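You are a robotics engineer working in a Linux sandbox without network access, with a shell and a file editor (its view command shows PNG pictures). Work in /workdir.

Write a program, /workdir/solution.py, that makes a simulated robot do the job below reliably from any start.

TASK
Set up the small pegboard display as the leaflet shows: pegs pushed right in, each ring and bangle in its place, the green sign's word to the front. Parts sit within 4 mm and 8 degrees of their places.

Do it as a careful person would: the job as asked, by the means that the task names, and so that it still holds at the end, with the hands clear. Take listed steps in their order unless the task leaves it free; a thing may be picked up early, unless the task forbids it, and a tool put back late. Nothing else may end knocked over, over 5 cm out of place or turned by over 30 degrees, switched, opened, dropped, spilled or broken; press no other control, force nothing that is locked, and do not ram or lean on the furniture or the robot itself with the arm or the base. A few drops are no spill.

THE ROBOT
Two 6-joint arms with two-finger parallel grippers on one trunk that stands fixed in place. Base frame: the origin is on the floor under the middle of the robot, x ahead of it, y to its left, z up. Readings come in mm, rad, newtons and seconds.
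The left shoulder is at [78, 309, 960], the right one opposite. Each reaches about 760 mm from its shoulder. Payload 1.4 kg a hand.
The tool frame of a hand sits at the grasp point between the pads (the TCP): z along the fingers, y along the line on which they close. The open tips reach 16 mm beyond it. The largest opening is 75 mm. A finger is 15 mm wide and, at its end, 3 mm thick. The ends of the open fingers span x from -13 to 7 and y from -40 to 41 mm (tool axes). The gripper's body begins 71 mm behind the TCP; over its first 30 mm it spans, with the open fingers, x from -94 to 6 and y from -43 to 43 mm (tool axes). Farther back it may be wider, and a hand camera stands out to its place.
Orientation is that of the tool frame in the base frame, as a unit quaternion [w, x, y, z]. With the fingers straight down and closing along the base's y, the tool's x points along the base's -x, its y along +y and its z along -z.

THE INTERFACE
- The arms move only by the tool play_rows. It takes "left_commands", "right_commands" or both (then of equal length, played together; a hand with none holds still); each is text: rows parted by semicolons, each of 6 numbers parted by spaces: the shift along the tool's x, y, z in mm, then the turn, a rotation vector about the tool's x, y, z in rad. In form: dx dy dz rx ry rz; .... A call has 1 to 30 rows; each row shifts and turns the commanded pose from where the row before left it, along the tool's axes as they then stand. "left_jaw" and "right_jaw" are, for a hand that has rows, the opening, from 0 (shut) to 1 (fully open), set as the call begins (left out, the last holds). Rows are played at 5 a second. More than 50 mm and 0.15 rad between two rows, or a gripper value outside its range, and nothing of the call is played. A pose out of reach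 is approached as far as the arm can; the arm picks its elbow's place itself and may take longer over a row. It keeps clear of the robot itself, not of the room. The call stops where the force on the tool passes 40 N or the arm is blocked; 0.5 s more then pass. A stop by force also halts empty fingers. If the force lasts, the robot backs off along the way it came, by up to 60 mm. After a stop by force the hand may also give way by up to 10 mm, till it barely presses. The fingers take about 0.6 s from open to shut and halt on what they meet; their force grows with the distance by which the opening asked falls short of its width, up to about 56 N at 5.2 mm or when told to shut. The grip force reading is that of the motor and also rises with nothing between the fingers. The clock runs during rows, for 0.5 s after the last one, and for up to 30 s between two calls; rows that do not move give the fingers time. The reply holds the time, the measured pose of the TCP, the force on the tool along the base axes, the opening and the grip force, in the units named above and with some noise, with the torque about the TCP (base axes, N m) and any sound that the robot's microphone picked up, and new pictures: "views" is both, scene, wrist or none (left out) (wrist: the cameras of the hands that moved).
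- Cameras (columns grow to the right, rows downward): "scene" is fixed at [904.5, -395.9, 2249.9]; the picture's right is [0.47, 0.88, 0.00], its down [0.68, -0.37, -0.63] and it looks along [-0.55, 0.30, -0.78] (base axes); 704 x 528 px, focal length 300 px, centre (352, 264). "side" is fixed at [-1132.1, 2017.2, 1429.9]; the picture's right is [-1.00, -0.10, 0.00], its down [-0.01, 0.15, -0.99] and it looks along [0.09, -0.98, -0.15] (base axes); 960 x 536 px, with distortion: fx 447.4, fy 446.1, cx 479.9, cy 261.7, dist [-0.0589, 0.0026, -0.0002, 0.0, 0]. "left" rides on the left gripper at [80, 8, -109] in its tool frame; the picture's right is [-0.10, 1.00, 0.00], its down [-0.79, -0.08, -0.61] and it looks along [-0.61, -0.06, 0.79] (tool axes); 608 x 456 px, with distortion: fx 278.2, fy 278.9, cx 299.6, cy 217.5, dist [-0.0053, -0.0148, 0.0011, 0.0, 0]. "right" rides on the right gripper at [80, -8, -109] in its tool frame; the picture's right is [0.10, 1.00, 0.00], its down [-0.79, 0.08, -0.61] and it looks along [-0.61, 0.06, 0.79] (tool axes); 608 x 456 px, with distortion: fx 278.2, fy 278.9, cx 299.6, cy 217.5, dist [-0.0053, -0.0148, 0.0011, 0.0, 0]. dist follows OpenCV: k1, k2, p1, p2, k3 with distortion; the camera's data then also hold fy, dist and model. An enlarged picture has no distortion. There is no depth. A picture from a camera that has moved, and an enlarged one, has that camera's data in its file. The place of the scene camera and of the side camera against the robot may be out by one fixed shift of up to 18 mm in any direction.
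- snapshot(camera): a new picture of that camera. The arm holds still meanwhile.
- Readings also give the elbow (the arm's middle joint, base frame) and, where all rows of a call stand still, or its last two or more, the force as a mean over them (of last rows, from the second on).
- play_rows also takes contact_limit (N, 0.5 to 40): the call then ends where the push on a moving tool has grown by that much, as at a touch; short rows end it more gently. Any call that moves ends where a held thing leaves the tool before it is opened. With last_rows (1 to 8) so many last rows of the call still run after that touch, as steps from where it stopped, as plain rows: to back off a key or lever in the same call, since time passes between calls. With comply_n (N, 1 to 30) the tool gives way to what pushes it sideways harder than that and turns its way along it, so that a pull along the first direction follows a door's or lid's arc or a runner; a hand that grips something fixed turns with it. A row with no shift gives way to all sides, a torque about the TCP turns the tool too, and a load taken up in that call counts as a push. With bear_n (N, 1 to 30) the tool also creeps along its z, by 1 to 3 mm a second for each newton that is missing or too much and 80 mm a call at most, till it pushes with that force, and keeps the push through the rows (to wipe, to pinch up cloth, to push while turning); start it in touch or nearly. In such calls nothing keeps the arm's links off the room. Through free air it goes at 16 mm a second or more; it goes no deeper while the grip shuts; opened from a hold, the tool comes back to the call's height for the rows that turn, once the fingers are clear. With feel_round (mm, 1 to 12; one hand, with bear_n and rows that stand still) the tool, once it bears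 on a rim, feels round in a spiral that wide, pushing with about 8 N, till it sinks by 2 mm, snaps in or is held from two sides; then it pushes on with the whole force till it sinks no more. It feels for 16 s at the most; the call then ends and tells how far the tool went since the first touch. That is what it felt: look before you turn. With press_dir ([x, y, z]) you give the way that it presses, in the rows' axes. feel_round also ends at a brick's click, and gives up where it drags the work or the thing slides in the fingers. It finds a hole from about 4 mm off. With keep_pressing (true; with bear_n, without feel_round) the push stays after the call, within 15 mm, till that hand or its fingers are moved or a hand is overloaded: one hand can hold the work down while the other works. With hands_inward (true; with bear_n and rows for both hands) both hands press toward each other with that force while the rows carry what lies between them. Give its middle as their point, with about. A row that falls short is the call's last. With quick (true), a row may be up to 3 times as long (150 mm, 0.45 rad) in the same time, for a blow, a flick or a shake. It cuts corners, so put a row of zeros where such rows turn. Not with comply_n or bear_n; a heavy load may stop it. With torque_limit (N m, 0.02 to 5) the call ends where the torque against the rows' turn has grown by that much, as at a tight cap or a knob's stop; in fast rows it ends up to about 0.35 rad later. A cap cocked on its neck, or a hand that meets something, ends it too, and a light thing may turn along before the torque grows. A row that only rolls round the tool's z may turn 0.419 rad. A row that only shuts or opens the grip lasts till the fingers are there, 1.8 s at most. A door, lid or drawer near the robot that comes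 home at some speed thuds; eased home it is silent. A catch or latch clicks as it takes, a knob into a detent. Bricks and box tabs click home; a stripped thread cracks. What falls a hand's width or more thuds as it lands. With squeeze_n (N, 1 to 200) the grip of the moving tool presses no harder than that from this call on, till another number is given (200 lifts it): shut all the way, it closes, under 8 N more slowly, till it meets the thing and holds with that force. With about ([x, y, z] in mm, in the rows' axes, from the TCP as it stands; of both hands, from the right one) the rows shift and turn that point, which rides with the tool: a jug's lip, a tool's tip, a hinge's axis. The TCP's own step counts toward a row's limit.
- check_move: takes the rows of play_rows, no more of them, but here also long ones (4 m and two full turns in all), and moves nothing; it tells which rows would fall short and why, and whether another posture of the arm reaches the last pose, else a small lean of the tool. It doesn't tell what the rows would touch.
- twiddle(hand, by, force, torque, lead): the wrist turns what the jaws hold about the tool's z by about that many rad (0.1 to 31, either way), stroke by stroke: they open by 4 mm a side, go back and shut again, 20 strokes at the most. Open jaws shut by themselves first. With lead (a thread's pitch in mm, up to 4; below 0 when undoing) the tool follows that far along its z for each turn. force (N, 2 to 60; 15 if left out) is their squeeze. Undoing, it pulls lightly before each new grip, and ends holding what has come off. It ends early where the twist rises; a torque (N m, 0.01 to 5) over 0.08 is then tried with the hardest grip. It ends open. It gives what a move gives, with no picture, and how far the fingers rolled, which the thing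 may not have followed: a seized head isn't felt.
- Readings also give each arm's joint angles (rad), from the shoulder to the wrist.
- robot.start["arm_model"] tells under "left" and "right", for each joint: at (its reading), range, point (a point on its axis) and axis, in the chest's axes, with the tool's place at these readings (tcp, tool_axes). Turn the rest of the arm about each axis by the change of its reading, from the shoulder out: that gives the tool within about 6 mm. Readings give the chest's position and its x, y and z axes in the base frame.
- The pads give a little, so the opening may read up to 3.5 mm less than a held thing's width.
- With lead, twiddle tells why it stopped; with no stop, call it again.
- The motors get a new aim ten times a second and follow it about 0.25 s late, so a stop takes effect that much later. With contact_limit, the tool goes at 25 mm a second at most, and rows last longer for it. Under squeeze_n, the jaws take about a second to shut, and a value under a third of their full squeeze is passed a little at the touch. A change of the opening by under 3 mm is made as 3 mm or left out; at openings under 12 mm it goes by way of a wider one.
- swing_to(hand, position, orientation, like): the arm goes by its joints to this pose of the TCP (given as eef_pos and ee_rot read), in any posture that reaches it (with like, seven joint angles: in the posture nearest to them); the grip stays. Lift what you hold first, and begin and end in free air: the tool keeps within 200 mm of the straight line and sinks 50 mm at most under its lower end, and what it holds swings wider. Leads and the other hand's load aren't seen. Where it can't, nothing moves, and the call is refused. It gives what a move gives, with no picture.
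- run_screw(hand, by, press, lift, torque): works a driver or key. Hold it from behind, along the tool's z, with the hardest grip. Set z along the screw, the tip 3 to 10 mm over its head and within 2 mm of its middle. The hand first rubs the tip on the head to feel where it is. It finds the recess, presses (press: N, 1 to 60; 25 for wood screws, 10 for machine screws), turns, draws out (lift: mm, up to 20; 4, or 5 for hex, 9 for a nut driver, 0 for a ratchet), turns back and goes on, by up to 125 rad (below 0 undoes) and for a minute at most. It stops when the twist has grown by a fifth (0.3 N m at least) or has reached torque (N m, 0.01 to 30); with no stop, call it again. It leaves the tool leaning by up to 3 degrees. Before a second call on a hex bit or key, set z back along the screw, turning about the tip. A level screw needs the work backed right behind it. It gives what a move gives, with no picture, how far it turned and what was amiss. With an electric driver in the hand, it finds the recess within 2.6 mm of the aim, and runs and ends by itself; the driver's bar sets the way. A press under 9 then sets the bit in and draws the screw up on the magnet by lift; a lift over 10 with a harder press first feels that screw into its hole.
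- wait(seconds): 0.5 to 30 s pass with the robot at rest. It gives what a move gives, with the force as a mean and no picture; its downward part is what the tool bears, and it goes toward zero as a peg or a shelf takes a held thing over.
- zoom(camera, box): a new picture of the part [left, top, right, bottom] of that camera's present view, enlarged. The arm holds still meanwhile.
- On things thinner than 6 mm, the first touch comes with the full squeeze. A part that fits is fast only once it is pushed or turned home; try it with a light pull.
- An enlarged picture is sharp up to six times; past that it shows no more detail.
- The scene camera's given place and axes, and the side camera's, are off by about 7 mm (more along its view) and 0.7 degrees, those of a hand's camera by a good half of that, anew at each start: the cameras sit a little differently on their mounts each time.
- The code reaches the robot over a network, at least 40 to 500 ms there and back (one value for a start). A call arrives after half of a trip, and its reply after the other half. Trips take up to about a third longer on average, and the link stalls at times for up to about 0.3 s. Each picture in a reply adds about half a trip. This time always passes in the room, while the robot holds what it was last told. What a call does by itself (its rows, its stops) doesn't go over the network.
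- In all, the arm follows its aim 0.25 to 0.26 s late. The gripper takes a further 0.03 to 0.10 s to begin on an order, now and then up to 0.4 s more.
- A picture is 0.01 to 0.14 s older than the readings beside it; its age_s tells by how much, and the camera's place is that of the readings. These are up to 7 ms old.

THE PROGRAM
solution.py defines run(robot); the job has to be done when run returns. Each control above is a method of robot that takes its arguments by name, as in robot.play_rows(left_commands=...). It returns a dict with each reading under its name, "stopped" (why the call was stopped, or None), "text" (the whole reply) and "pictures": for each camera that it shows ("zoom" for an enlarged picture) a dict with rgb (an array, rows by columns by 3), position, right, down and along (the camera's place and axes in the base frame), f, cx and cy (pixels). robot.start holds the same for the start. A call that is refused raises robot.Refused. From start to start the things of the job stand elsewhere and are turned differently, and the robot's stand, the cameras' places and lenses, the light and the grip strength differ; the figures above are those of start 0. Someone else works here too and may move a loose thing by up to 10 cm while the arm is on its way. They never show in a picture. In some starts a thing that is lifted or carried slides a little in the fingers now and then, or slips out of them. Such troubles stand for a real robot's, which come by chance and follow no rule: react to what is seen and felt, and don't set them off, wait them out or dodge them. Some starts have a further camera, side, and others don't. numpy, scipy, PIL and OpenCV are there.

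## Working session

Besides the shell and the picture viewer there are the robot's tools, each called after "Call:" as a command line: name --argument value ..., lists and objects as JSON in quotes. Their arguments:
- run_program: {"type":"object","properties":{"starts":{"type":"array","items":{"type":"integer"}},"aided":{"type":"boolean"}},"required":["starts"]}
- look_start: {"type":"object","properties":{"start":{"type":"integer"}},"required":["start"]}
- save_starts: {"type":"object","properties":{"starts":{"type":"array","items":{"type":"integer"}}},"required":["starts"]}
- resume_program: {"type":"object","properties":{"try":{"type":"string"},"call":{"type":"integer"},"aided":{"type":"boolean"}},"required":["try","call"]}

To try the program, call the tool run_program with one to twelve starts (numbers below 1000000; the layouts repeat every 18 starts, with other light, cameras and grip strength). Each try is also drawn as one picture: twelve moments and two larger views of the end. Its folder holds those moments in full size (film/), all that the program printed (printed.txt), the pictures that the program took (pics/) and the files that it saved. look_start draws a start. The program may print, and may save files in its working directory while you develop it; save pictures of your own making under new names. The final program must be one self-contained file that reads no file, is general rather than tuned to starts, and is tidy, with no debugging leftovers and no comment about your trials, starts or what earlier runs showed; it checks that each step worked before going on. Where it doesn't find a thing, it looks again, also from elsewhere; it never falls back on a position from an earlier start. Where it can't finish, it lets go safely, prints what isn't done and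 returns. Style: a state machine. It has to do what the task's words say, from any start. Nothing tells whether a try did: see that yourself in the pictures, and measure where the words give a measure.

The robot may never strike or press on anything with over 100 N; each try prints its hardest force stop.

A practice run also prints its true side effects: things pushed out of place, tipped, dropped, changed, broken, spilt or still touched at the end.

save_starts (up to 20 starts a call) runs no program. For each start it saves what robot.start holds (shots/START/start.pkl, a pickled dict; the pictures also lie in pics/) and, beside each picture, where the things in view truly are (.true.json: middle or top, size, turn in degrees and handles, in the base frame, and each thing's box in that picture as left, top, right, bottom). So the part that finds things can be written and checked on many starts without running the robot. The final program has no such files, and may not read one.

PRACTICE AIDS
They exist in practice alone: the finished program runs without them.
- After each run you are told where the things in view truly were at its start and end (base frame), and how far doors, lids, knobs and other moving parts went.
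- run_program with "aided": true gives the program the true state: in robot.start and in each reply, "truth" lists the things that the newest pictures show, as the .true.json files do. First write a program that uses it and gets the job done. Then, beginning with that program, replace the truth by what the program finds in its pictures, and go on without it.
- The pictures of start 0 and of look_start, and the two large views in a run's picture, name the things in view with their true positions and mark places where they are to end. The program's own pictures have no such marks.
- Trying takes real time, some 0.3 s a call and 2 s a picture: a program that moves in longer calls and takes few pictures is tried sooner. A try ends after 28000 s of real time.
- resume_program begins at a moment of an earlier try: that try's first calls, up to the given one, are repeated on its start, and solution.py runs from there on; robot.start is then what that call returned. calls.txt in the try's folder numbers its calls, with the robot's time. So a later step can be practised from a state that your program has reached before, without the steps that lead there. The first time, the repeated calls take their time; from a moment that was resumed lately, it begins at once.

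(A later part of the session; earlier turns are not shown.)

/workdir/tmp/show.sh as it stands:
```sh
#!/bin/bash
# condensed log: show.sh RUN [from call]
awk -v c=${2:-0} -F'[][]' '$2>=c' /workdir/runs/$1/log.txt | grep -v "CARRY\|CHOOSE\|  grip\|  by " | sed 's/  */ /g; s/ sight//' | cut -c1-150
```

View /workdir/tmp/m.png

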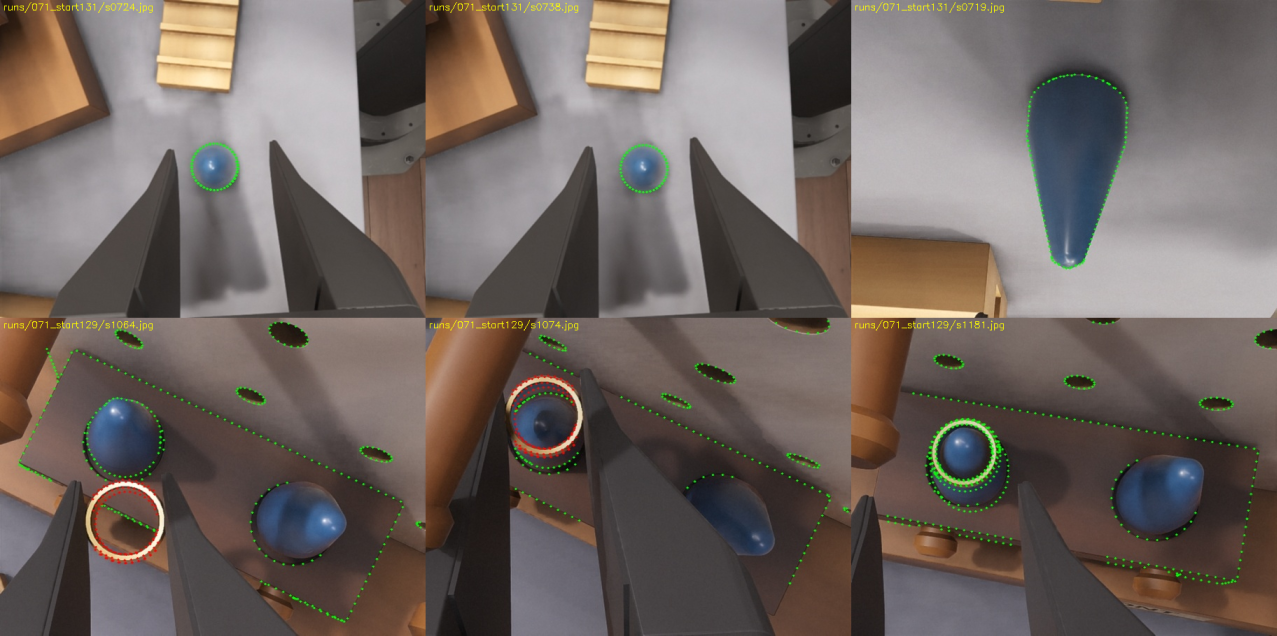

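```bash
cd /workdir; cat dev/see.py
```

```text
from cal import *
#BEGIN


# ---------------------------------------------------------------- shapes of the parts

def circle(centre, u, v, radius, n):
    """Points and tangents of a circle in the plane of the unit vectors u and v."""
    a = (np.arange(n) + 0.5)[:, None] * 2 * np.pi / n
    return centre + radius * (np.cos(a) * u + np.sin(a) * v), np.cos(a) * v - np.sin(a) * u


class Block:
    """A box about its middle, less some boxes (middle, half size) and bores (middle, axis, radius, half length)."""

    def __init__(self, size, cuts=(), bores=(), spacing=4.0):
        self.half, self.bores = np.array(size) / 2, bores
        self.cuts = [(np.array(c, float), np.array(h, float)) for c, h in cuts]
        points, tangents = [], []
        for middle, half in [(np.zeros(3), self.half)] + self.cuts:
            low, high = np.maximum(middle - half, -self.half), np.minimum(middle + half, self.half)
            for k, (along, u, v) in enumerate(np.roll(np.eye(3), -k, 0) for k in range(3)):
                n = max(3, int((high - low)[k] / spacing))
                line = (low[k] + (high - low)[k] * (np.arange(n) + 0.5) / n)[:, None] * along
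                for corner in (a * u + b * v for a in (low, high) for b in (low, high)):
                    around = sum(self.inside(line + corner + 0.2 * (a * u + b * v)) * 1 for a in (-1, 1) for b in (-1, 1))
                    points.append((line + corner)[around % 2 == 1])
                    tangents.append(np.tile(along, (len(points[-1]), 1)))
        for middle, axis, radius, length in bores:
            along, u, v = np.roll(np.eye(3), -axis, 0)
            for end in (-1, 1):
                if abs(middle[axis] + end * length) >= self.half[axis]:
                    centre = np.array(middle) * (1 - along) + end * along * self.half
                    for found, part in zip((points, tangents), circle(centre, u, v, radius, 12 + int(radius))):
                        found.append(part)
        self.points, self.tangents = np.vstack(points), np.vstack(tangents)

    def inside(self, p):
        solid = np.all(np.abs(p) < self.half, -1)
        for middle, half in self.cuts:
            solid &= np.any(np.abs(p - middle) > half, -1)
        candidates = p[solid]
        kept = np.ones(len(candidates), bool)
        for middle, axis, radius, length in self.bores:
            d = (candidates - middle) ** 2
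            kept &= (d[:, axis] > length ** 2) | (d.sum(1) - d[:, axis] > radius ** 2)
        solid[solid] = kept
        return solid

    def edges(self, eye):
        return self.points, self.tangents, np.ones(len(self.points), bool)


class Turned:
    """A body turned about z, from its outline of (radius, z) with z rising; it may have a bore."""

    def __init__(self, outline, bore=0.0, creases=()):
        self.r, self.z = np.array(outline, float).T
        self.bore, self.half = bore, np.array([self.r.max(), self.r.max(), self.z.max()])
        rims = list(outline) + ([(bore, self.z[0]), (bore, self.z[-1])] if bore else [])
        circles = [circle([0, 0, z], np.eye(3)[0], np.eye(3)[1], r, min(int(4 + 4 * r), 28 + int(r))) for r, z in rims]
        self.points, self.tangents = (np.vstack(part) for part in zip(*circles))
        self.sharp = np.concatenate([[k in creases or k >= len(outline)] * len(c[0]) for k, c in enumerate(circles)])

    def inside(self, p):
        r = np.hypot(p[..., 0], p[..., 1])
        return (r < np.interp(p[..., 2], self.z, self.r, 0, 0)) & (r > self.bore)

    def edges(self, eye):
        z = np.arange(self.z[0] + 0.4, self.z[-1], 1.5)
        r = np.interp(z, self.z, self.r)
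        slope = (np.interp(z + 0.05, self.z, self.r) - r) / 0.05
        c = (r - slope * (z - eye[2])) / max(np.hypot(eye[0], eye[1]), 1e-6)
        z, r, slope, c = (np.tile(v[np.abs(c) < 1], 2) for v in (z, r, slope, c))
        a = np.arctan2(eye[1], eye[0]) + np.arccos(c) * np.repeat([-1, 1], len(c) // 2)
        points = np.c_[r * np.cos(a), r * np.sin(a), z]
        tangents = unit(np.c_[slope * np.cos(a), slope * np.sin(a), np.ones(len(a))])
        return np.vstack([self.points, points]), np.vstack([self.tangents, tangents]), np.r_[self.sharp, z > 1e9]


HOLES = {(row, column): np.array([0.0, 90.0 - 45 * column, 82.5 - 45 * row]) for row in range(4) for column in range(5)}
FOOT = Block((125, 300, 34), [((8.25, 0, 17), (9.4, 130.7, 28))], spacing=5.0)
BOARD = Block((18, 260, 235), bores=[(h, 0, 5.0, 10) for h in HOLES.values()], spacing=4.0)
SHELF = Block((50, 140, 17), [((0, y, -8.5), (30, 7.7, 7)) for y in (-45, 45)],
              [((0, y, 8.5), 2, 15.8, 4) for y in (-36, 36)], 3.0)
SIGN = Block((31.5, 140, 44.6), [((0, 0, -22.3), (9.8, 80, 14))], spacing=3.0)
PEG = Turned([(6.3, -39), (9, -36), (9, -32), (7, -30.2), (7, 21.3), (4.9, 21.5), (4.9, 37.4), (3.6, 38.8)], 0, (0, 1, 2))
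CONE = Turned([(12.5, -24), (13.9, -22.6), (13.9, -13.5), (4.35, 22), (1.2, 24)], 0, (0,))
RING = Turned([(10.6, -4.5), (11.4, -2.2), (11.4, 2.2), (10.6, 4.5)], 9.0, (3, 0))
RINGED = Turned([(12.5, -24), (13.9, -22.6), (13.9, -13.5), (8.8, 5.4), (10.6, 5.5), (11.4, 7.8), (11.4, 12.2), (10.6, 14.5),
                 (9, 14.55), (6.35, 14.6), (4.35, 22), (1.2, 24)], 0, (0, 4, 7, 8))
BANGLE = Turned([(34.45, -8), (36.15, -4.3), (37.25, -1.2), (37.25, 1.2), (36.15, 4.3), (34.45, 8)], 31.65, (0, 5))


# ---------------------------------------------------------------- fitting a shape to pictures

def tint(rgb):
    """Brightness, redness and blueness, as logarithms."""
    r, g, b = np.moveaxis(np.log(np.asarray(rgb, np.float32) + 8), -1, 0)
    return np.stack([(r + g + b) / 3, r - g, b - g], -1)


# Hue and its tolerance in degrees, least and greatest saturation, against the grey of the mat.
COLOURS = {"foot": (-58, 14, 0.36, 0.8), "board": (-60, 22, 0.09, 0.27), "peg": (-51, 9, 0.36, 0.85),
           "pine": (-63, 12, 0.25, 0.7), "shelf": (-39, 12, 0.2, 0.55), "cone": (146, 18, 0.22, 2.0),
           "gold": (-62, 14, 0.15, 0.8), "orange": (-61, 12, 0.55, 3.0), "pink": (22, 16, 0.25, 3.0),
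           "purple": (58, 16, 0.3, 3.0), "teal": (-175, 16, 0.3, 3.0), "green": (-148, 18, 0.15, 2.0)}


def likeness(tints, colour):
    """How well tints match a colour, from 0 to 1; None stands for any colour."""
    if colour is None:
        return np.ones(tints.shape[:-1])
    hue, tolerance, least, most = COLOURS[colour]
    off = wrap(np.arctan2(tints[..., 2], tints[..., 1]) - np.radians(hue)) / np.radians(tolerance)
    saturation = np.maximum(np.hypot(tints[..., 1], tints[..., 2]), 1e-3)
    return 1 / (1 + off ** 4) / (1 + (least / saturation) ** 8) / (1 + (saturation / most) ** 8)


def balance(views):
    """Takes each camera's grey from the mat."""
    grid = ground(220, 700, -350, 250, 6, TABLE)
    for arm in {v.arm for v in views}:
        tints = np.vstack([tint(v.sample(v.rgb, grid))[v.sample(v.open, grid) > 250] for v in views if v.arm is arm])
        bins, counts = np.unique((tints[:, 1:] / 0.04).round(), axis=0, return_counts=True)
        arm.grey = np.median(tints[np.abs(tints[:, 1:] - 0.04 * bins[counts.argmax()]).max(1) < 0.06], 0)


def hidden(eye, points, boxes):
    return np.any([box.hides(eye, points) for box in boxes] + [np.zeros(len(points), bool)], 0)


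def outline(shape, T, view, boxes):
    """Visible edge points of a shape: places, pixels, normals in the picture, and whether they bound the shape."""
    eye = apply(inv(T), view.eye)
    points, tangents, sharp = shape.edges(eye)
    world = apply(T, points)
    pixels = view.project(world)
    keep = np.all((pixels > 3) & (pixels < view.size - 4), 1) & ~hidden(view.eye, world, boxes)
    keep[keep] = view.open[tuple(pixels[keep].astype(int).T[::-1])] > 0
    back = unit(eye - points)
    keep &= np.linalg.norm(np.cross(back, tangents), axis=1) > 0.25
    points, tangents, sharp, back = points[keep], tangents[keep], sharp[keep], back[keep]
    across = unit(np.cross(back, tangents))
    steps = np.geomspace(0.4, 2 * shape.half.max(), 16)[:, None, None]
    front = np.array([shape.inside(points + s * 0.2 * across + steps * back).any(0) for s in (-1, 1)])
    behind = np.array([shape.inside(points + s * 0.2 * across - np.r_[0 * steps[:1], steps] * back).any(0) for s in (-1, 1)])
    body = front | behind
    bound = body[0] != body[1]
    keep = bound | (sharp & ~front.all(0) & body[0])
    across *= np.where(body[1] & bound, -1, 1)[:, None]
    points, across, tangents = points[keep], across[keep], tangents[keep]
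    pixels = view.project(apply(T, points))
    along = unit(view.project(apply(T, points + 0.1 * tangents)) - pixels)
    normals = along[:, ::-1] * [1, -1]
    normals *= np.sign((normals * (view.project(apply(T, points + 0.1 * across)) - pixels)).sum(1))[:, None]
    return points, pixels, normals, bound[keep]


def edge_candidates(view, colour, pixels, normals, bound, reach):
    """The edges on each normal within the reach: offsets (px), strengths, and how well they suit the colour."""
    step = max(0.7, reach / 28)
    s = np.arange(-int(reach / step) - 4, int(reach / step) + 5) * step
    image = view.blurred(step * 0.7)
    lines = 0
    for side in (-1.2 * step, 0, 1.2 * step):
        at = ((pixels + side * normals[:, ::-1] * [1, -1])[:, None] + s[:, None] * normals[:, None]).astype(np.float32)
        lines = lines + cv2.remap(image, at[..., 0], at[..., 1], cv2.INTER_LINEAR, borderMode=cv2.BORDER_REPLICATE) / 3
    change = np.linalg.norm(lines[:, 2:] - lines[:, :-2], axis=-1)
    tints = tint(lines) - view.arm.grey
    like = likeness(tints, colour)
    if colour == "board":
        # In strong light the board looks white.
        like = np.maximum(like, 0.7 * (((tints[..., 0] > 0.33) & (np.abs(tints[..., 1:]).max(-1) < 0.1)) | (lines.min(-1) > 215)))
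    peak, before, after = change[:, 3:-3], change[:, 2:-4], change[:, 4:-2]
    offsets = s[4:-4] + step * 0.5 * (before - after) / np.minimum(before + after - 2 * peak, -1e-6) * (peak >= before) * (peak > after)
    inner, outer = np.maximum(like[:, :-8], like[:, 2:-6]), like[:, 8:]
    if colour == "cone":
        # The glossy cone mirrors the room along its outline and shows its own colour only farther in.
        deep = (0.6 * pixels + 0.4 * pixels.mean(0))[None].astype(np.float32)
        deep = tint(cv2.remap(image, deep[..., 0], deep[..., 1], cv2.INTER_LINEAR)) - view.arm.grey
        inner = np.maximum(inner, 0.8 * np.percentile(likeness(deep, colour), 75))
    belongs = np.where(bound[:, None], 0.3 * inner + 0.7 * np.clip(inner - outer, 0, 1), 0.6 * np.maximum(inner, outer))
    contrast = peak / (lines[:, 4:-4].mean(-1) + 40)
    return offsets, contrast ** 2 / (contrast ** 2 + 0.07 ** 2) * (peak >= before) * (peak > after), belongs + 0.03


class Fit:
    """A fitted pose, how many points of its outline were in view, and the shares of them that the pictures bear out:
    by an edge of the thing's colour (support), and by any edge at all."""

    def __init__(self, T, seen, support, edges):
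        self.pose, self.seen, self.support, self.edges = T, seen, support, edges
        self.merit = 0.4 * support + 0.6 * edges


def fit(shape, colour, start, views, freedom, reach=6.0, boxes=(), frame=None, blind=False):
    """Moves a shape from its starting pose until its edges lie on those of the pictures; a blind fit takes any edge.

    freedom: standard deviations (mm, degrees) of the pose along and about the axes of the frame.
    A seventh unknown lets the whole outline swell or shrink, as bright parts of a picture spill over dark ones."""
    frame = start if frame is None else frame
    prior = np.diag(1 / np.r_[freedom[:3], np.radians(freedom[3:]), 0.4] ** 2)
    axes, T, total = frame[:3, :3], start, np.zeros(6)
    for search in (reach, reach / 2, min(reach / 4, 1.5), 0.0):
        pivot = apply(T @ inv(start), frame[:3, 3])
        rows, candidates = [], []
        for view in views:
            points, pixels, normals, bound = outline(shape, T, view, boxes)
            if len(points) < 5:
                continue
            world = apply(T, points)
            slope = np.stack([((view.project(world + 0.1 * a) - pixels) * normals).sum(1) / 0.1 for a in np.eye(3)], 1)
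            scale = np.median(np.linalg.norm(slope, axis=1))
            grain = max(0.8, 0.14 * scale)
            wide = max(search * scale, 4 * grain)
            offsets, edge, belongs = edge_candidates(view, colour, pixels, normals, bound, wide)
            plain, suited = edge * np.where(bound, 0.33, 0.6)[:, None], edge * belongs
            best = np.argsort(-(plain if blind else suited + 0.01 * edge), 1)[:, :5]
            rows.append(np.c_[slope @ axes, np.cross(world - pivot, slope) @ axes, bound] / grain)
            candidates.append([np.take_along_axis(values, best, 1) for values in (offsets / grain, plain, suited)]
                              + [np.full((len(points), 1), wide / grain)])
        if not rows:
            return Fit(start, 0, 0.0, 0.0)
        J = np.vstack(rows)
        offsets, plain, suited, wide = (np.vstack(part) for part in zip(*candidates))
        step = np.zeros(7)
        for narrow in np.geomspace(0.5, 0.18, 10):
            sigma = np.maximum(wide * narrow, 0.9)
            weight = (plain if blind else suited) * np.exp(-0.5 * ((offsets - (J @ step)[:, None]) / sigma) ** 2)
            share = weight / (weight.sum(1, keepdims=True) + 0.12)
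            w = share.sum(1) / sigma[:, 0] ** 2 / 4
            aim = (share * offsets).sum(1) / (share.sum(1) + 1e-9)
            step = np.linalg.solve(J.T @ (J * w[:, None]) + prior, J.T @ (w * aim) - prior @ np.r_[total, 0])
        total += step[:6]
        T = pose(rot(axes @ step[3:6]), pivot + axes @ step[:3]) @ pose(p=-pivot) @ T
    near = np.abs(offsets - (J @ step)[:, None]) < 2
    return Fit(T, len(J), *(float(np.mean((strength * near).max(1) > 0.2)) for strength in (suited, plain)))


def careful_fit(shape, colour, start, views, freedom, reach, boxes, frame, variants):
    """A fit that, unless it is beyond doubt, is weighed against blind ones and against those from varied poses."""
    def fitted(T, search, blind=False):
        return fit(shape, colour, T, views, freedom, search, boxes, T @ inv(start) @ frame, blind)

    def worth(f):
        moves = np.linalg.norm(f.pose[:3, 3] - start[:3, 3])
        return f.merit + 0.03 * (f is first) - 0.03 * min(moves / reach, 2) - (f.seen < 0.6 * first.seen)

    first = fitted(start, reach)
    if first.merit > 0.93 or not first.seen:
        return first
    rivals = [first, fitted(start, 2.0, True), fitted(first.pose, 1.0, True), fitted(start, reach, True)]
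    best = max(rivals, key=worth)
    if best.merit < 0.93:
        rivals += [fitted(T, 4.0, first.support < 0.6) for T in variants(best)]
    return max(rivals, key=worth)
```

```bash
cd /workdir; f(){ n=$(grep "PLACE ring" runs/$1/log.txt | sed -n "$2p" | awk -F'[][]' '{print $2}'); bash tmp/show.sh $1 $n | grep -v "ring held" | head -$3; }; f 071_start133 2 135 | cut -c1-110
```

```text
[985] PLACE ring 2091s
[988] board sup 0.96/0.91 n 53 d [ 0.6 -1.4 0. ] [-0. 0.1 -0.1] err [ 0.7 -1.2 -0.5]
[988] shelf sup 0.94/0.94 n 170 d [0. 0.3 0. ] [0.3 0.3 0.1] err [ 1.1 -1.2 -0.7]
[988] cone sup 1.00/0.98 n 59 d [0.3 0.7 2.5] [-7.6 -2.2 -0.8] err [ 0.4 -2.4 3.8]
[991] board sup 0.89/0.91 n 79 d [ 0.5 0.8 -0.1] [ 0.1 -0. 0.1] err [ 1.2 -0.3 -0.6]
[991] shelf sup 0.91/0.93 n 99 d [ 0.1 -0.2 0.4] [ 0.4 -0. -0.4] err [ 1.7 -0.6 -0.4]
[991] cone FAILED sup 0.00/0.00 n 0 d [0. 0. 0.] [0. 0. 0.] err [ 1.1 -2. 4.4]
[996] settle 1.12 in 5
[998] board sup 0.88/0.88 n 77 d [-0.5 -0.6 -0.4] [ 0.1 0. -0.1] err [ 0.7 -0.9 -0.9]
[998] shelf sup 0.89/0.92 n 95 d [-0.1 0.1 0.5] [0.3 0.1 0. ] err [ 1.1 -0.9 -0.2]
[998] cone sup 0.00/1.00 n 25 d [-2.4 -0.8 1.7] [ 3.7 -8.5 -0.2] err [-1.8 -3.4 6.5]
[1004] settle 1.04 in 6
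[1006] board sup 0.87/0.88 n 86 d [-0.9 -1.4 0.2] [-0. -0.1 -0.1] err [-0.2 -2.3 -0.7]
[1006] shelf sup 0.93/0.94 n 121 d [-0.6 -0.1 0.4] [ 0.1 -1.2 0.4] err [-0.3 -2.3 0.4]
[1006] cone sup 0.92/0.92 n 26 d [ 0. 0.4 -0.1] [0.1 0. 0. ] err [-4.1 -4.5 6.6]
[1018] settle 0.50 in 11
[1027] settle 0.61 in 9
[1032] settle 0.67 in 5
[1044] settle 1.27 in 12
[1049] CHECK ring 2194s
[1051] board sup 0.86/0.86 n 57 d [ 0.2 -0.2 0.1] [-0.1 0.1 0.1] err [ 0.1 -2.5 -0.6]
[1051] shelf sup 0.96/0.96 n 162 d [-1.1 -0.3 -0.6] [-0.6 0.7 0.1] err [-0.3 -2.8 -0.1]
[1051] cone sup 0.80/0.80 n 128 d [-1.1 -0.1 -0.5] [-1.9 3.8 0. ] err [-3.8 -4.8 6.5]
[1051] ring sup 0.79/0.93 n 140 d [ 2.3 1.2 -1.9] [0.5 1.3 0. ] err [-1. -3.4 4.5]
[1051] misfit 3.2 mm 1.4 deg [ 2.18 0.26 -2.28]
[1051] PICK ring 2197s
[1055] ring sup 0.57/0.83 n 151 d [0.8 1.4 3. ] [ 2.3 -7.8 -0.2] err [-0.3 -1.9 7.5]
[1058] ring sup 0.73/0.93 n 124 d [ 1. 0.3 -4.6] [-2. 7.2 -0.2] err [ 0.7 -1.6 2.9]
[1061] settle 1.19 in 2
[1066] settle 0.98 in 3
[1069] PLACE ring 2220s
[1072] board sup 0.89/0.91 n 57 d [0. 0.1 0.4] [ 0.2 -0.4 0. ] err [ 0.1 -2.4 -0.2]
[1072] shelf sup 0.97/0.97 n 177 d [-0.1 -0. -0.4] [-0.3 0.5 -0.2] err [-0.1 -2.6 -0.3]
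[1072] cone sup 0.90/0.90 n 51 d [1.1 0.7 2. ] [-1.8 4.8 0.1] err [-1.4 -4.7 8.3]
[1075] board sup 0.91/1.00 n 76 d [ 0.9 1.8 -0. ] [-0.2 0.4 0.1] err [ 1. -0.6 -0.3]
[1075] shelf sup 0.91/0.99 n 109 d [-0.1 0. -0.2] [-0.2 -0.2 0. ] err [ 0.3 -1.1 -0.3]
[1075] cone FAILED sup 0.00/0.00 n 0 d [0. 0. 0.] [0. 0. 0.] err [-1. -3.1 8. ]
[1076] settle 0.55 in 0
[1087] settle 0.66 in 11
[1091] settle 0.63 in 4
[1099] settle 0.70 in 8
[1104] CHECK ring 2271s
[1106] board sup 0.96/1.00 n 80 d [-0.7 -1. -0.3] [ 0. -0. -0.2] err [ 0.3 -1.5 -0.6]
[1106] shelf sup 0.94/0.99 n 157 d [-0.4 0. -0.2] [ 0.3 -0.7 -0. ] err [ 0.4 -1.9 -0.9]
[1106] cone sup 0.78/0.78 n 137 d [0.8 1.1 0.3] [ 0.3 -1. -0. ] err [-1.4 -2.8 7.8]
[1106] ring sup 0.58/0.94 n 136 d [ 0.7 1.4 -6.1] [-2.4 -4.5 0. ] err [ 0.4 -1.9 1.7]
[1106] misfit 6.3 mm 5.1 deg [ 0.55 1.02 -6.19]
[1106] PICK ring 2273s
[1113] ring sup 0.69/0.92 n 93 d [ 0.2 1.1 -0.9] [-1. -1. -0.] err [ 0.5 -0.7 0.7]
[1116] ring sup 0.76/0.98 n 102 d [-0.4 0.2 -0. ] [-0.8 -1.4 -0. ] err [ 0.1 -0.6 0.7]
[1118] settle 0.92 in 1
[1122] settle 1.30 in 2
[1125] PLACE ring 2304s
[1128] board sup 0.93/0.93 n 75 d [0.3 1.3 0.2] [-0.1 -0. 0.1] err [ 0.6 -0.3 -0.4]
[1128] shelf sup 0.91/0.93 n 135 d [ 0.1 -0.2 0.2] [-0.2 0.5 0. ] err [ 0.7 -0. -0.6]
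[1128] cone FAILED sup 0.91/0.91 n 23 d [-2. 1.8 1.9] [-8.8 -3.9 -0.8] err [-2.9 2. 10. ]
[1131] board sup 0.92/0.99 n 89 d [-0.4 0.2 0.3] [-0. 0. 0.] err [ 0.2 -0.1 -0.2]
[1131] shelf sup 0.82/0.98 n 95 d [-0.3 -0.1 -0.1] [-0. -0.5 0.1] err [ 0. 0.1 -0.4]
[1131] cone FAILED sup 0.00/0.00 n 0 d [0. 0. 0.] [0. 0. 0.] err [-1.9 0.3 8.1]
[1135] settle 0.43 in 4
[1137] board sup 0.93/0.98 n 92 d [-0.4 0.7 -0.1] [-0. 0. 0.1] err [-0.2 0.7 -0.3]
[1137] shelf sup 0.86/0.99 n 95 d [ 0.1 -0.1 -0.2] [-0. -0.1 0. ] err [-0.4 0.6 -0.8]
[1137] cone FAILED sup 0.00/0.00 n 0 d [0. 0. 0.] [0. 0. 0.] err [-2.4 0.8 7.6]
[1146] settle 0.62 in 8
[1158] settle 0.74 in 12
[1170] settle 0.90 in 12
[1182] settle 0.79 in 12
[1187] CHECK ring 2398s
[1189] board sup 0.94/1.00 n 94 d [-0. -0.1 0.2] [-0. -0. -0.] err [-0.3 0.5 -0.1]
[1189] shelf sup 0.93/0.92 n 180 d [-0.2 0.2 0.1] [ 0.7 -0.9 -0.1] err [-0.6 -0.3 -0.5]
[1189] cone sup 0.97/0.97 n 63 d [-0.4 1.7 -0.1] [ 0.5 -2.2 -0. ] err [-3.6 1.2 7.8]
[1189] ring sup 0.66/0.87 n 71 d [ 0.4 -0.4 1.4] [-5.2 -4.1 -0. ] err [-2.7 0.3 9.1]
[1189] misfit 1.5 mm 6.5 deg [ 0.45 -0.49 1.38]
[1189] PICK ring 2400s
[1194] ring sup 0.96/0.96 n 137 d [-1.4 -2.1 -0.4] [-0.1 -0.3 -0.1] err [0.8 0.2 0.7]
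[1197] ring sup 0.93/0.93 n 137 d [-0.3 0. 0.4] [-0.3 -0.4 -0.1] err [0.5 0.2 1.1]
[1200] settle 0.26 in 2
[1205] PLACE ring 2432s
[1213] settle 1.22 in 1
[1217] settle 0.26 in 1
[1218] settle 0.53 in 1
[1224] ring sup 0.96/0.96 n 138 d [0.9 0.4 0.2] [ 0.5 -0.1 -0. ] err [-0. 1. 0.7]
[1224] PICK ring 2466s
[1229] ring sup 0.40/1.00 n 171 d [ 0.1 -0.9 -0.3] [-0.3 -0. -0.1] err [0.1 0.1 0.4]
[1232] ring sup 0.89/0.93 n 168 d [ 0.2 0.7 -0.3] [0. 0.1 0. ] err [0.3 0.8 0. ]
[1236] settle 0.78 in 3
[1241] PLACE ring 2487s
[1245] board sup 0.85/0.82 n 73 d [ 1.4 -0.6 -0.1] [ 0.1 0. -0. ] err [ 1.1 -0.1 -0.2]
[1245] shelf sup 0.97/0.95 n 157 d [0.1 0.1 0. ] [-0.1 0.5 -0. ] err [ 0.9 -0.7 -0.6]
[1245] cone sup 0.97/0.90 n 39 d [ 0.6 -0.2 0.4] [ 0.2 -1.1 -0. ] err [ 1.2 -0.7 -0.1]
[1248] board sup 0.87/0.94 n 70 d [-0.5 -0.5 0.1] [ 0.1 0. -0. ] err [ 0.6 -0.6 -0.1]
[1248] shelf sup 0.71/0.99 n 87 d [-0.3 -0.1 -0.2] [-0.2 0.8 -0.2] err [ 0.2 -1.2 -0.5]
[1248] cone FAILED sup 0.00/1.00 n 7 d [2.9 1.9 2. ] [-3. 8.5 -0. ] err [3.6 0.7 1.8]
[1251] settle 0.44 in 2
[1255] settle 0.34 in 4
[1262] settle 0.58 in 7
[1274] settle 0.66 in 12
[1279] CHECK ring 2550s
[1281] board sup 0.95/0.95 n 57 d [-1. -1.3 -0.3] [ 0.1 -0. -0.2] err [-0.4 -1.9 -0.3]
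[1281] shelf sup 0.97/0.99 n 144 d [ 0.3 -0.1 -0.1] [ 0.6 -1.9 0.4] err [-0.5 -1.3 -0.9]
[1281] cone sup 0.96/0.96 n 45 d [-0. 0.7 -0. ] [-0. 1.6 -0. ] err [-0.8 -2. 0.5]
[1281] ring sup 0.84/0.93 n 45 d [ 0.1 -0.1 -0.3] [-1.8 0.9 0. ] err [-0.2 -1.5 0.2]
[1281] misfit 0.3 mm 2.0 deg [ 0.02 -0.11 -0.33]
[1281] INSPECT orange 2552s
[1286] board sup 0.93/0.95 n 391 d [2. 1.7 0.3] [-0.3 0.3 0. ] err [ 1.6 -0.2 -0. ]
[1289] board sup 0.90/0.92 n 372 d [-1.2 0.5 0.6] [ 0.1 -0.3 0.2] err [0.3 0.2 0.5]
[1293] peg sup 0.74/0.78 n 93 d [-2.4 -1.9 -0.9] [ 0.8 -2.2 1.7] err [-0.1 -0.4 1. ]
[1297] peg sup 0.83/0.86 n 185 d [-0.4 -0.8 -0.5] [ 0.5 -1.3 1.2] err [0.7 0.4 1.1]
[1301] peg sup 0.84/0.83 n 300 d [-0.6 0.5 -0. ] [ 0.2 -0.7 -1.8] err [ 0.7 -0.2 0.9]
[1305] peg sup 0.72/0.83 n 327 d [-0.2 -1.5 0.1] [-0.1 0.2 2.4] err [ 0.6 -0.1 0.8]
[1309] peg sup 0.76/0.84 n 326 d [-0.7 -1.7 -0.3] [ 0.3 -0.7 1.4] err [ 0.8 -0.5 0.7]
[1313] peg sup 0.50/0.73 n 158 d [ 0.3 0.1 -0. ] [ 0.2 -0.4 -0.7] err [ 1.6 -0.1 0.7]
[1317] shelf sup 0.94/0.94 n 396 d [-0.2 -0. 0.8] [-0.1 1. 0.4] err [0.1 0.5 0.6]
[1321] cone FAILED sup 0.28/0.27 n 381 d [-1.9 -0.8 -1. ] [-4.3 -5.6 -0.1] err [-5. 0.9 8.3]
[1321] cone FAILED sup 0.27/0.26 n 378 d [-2.2 -1.3 -1.1] [-2.9 -6.4 0. ] err [-5.3 0.4 8.2]
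[1325] ring FAILED sup 0.21/0.24 n 213 d [-0.9 -0.4 -0.6] [ 0.7 -3.9 0. ] err [-3. 0.2 9.9]
[1325] ring sup 0.82/0.85 n 192 d [ 1.9 -0.4 -9.5] [ 0.5 -3.9 0.1] err [-0.2 0.3 1.1]
[1329] cone sup 0.87/0.87 n 328 d [-0.7 -0.5 -0.7] [-0.2 -0.7 -0. ] err [-0.1 -0.5 1.3]
[1333] ring sup 0.88/0.91 n 205 d [-0.1 -0.1 0.5] [ 1.9 -1.1 0. ] err [0.4 0. 1.4]
[1333] inspect board 1.6/1 peg 4.0/4 peg 2.1/4 peg 1.1/3 peg 1.4/2 peg 1.8/2 peg 1.0/2 shelf 4.1/4 cone 9.3/5 
[1333] CHECK peg 2610s
[1337] board sup 0.82/0.85 n 117 d [ 1.2 -0.4 -0.1] [-0. 0.1 0. ] err [ 1.5 -0.1 0.5]
[1337] peg sup 0.85/0.88 n 98 d [0.4 0.1 0. ] [-0. 0. 0.2] err [ 1.4 -0.8 0.9]
[1337] misfit 3.7 mm 4.4 deg [-3.21 -0.68 -1.68]
[1337] PRESS peg 2617s
[1337] TROUBLE no hand gets at the peg ['press']
[1337] RECOVER peg 2617s
[1337] CHECK peg 2617s
[1340] board sup 0.91/0.91 n 43 d [-1.1 0.5 -0.6] [-0.1 0.2 -0.2] err [ 0.4 0.3 -0.2]
[1340] peg sup 0.87/0.96 n 92 d [0.5 0.3 0. ] [ 0. -0.1 -0.2] err [0.9 0.1 0.3]
[1340] misfit 3.2 mm 4.5 deg [-2.65 -0.55 -1.68]
[1340] CHECK shelf 2624s
[1344] board sup 0.93/0.96 n 141 d [ 0.9 -1.2 0. ] [0.1 0.1 0.2] err [ 1.4 -0.9 -0.1]
[1344] shelf sup 0.95/0.92 n 203 d [ 0.5 -0.1 -0.2] [ 0.2 -0.4 -0.3] err [ 1.4 -0.7 -0. ]
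[1344] misfit 4.0 mm 4.0 deg [-2.59 -1.37 -2.68]
```

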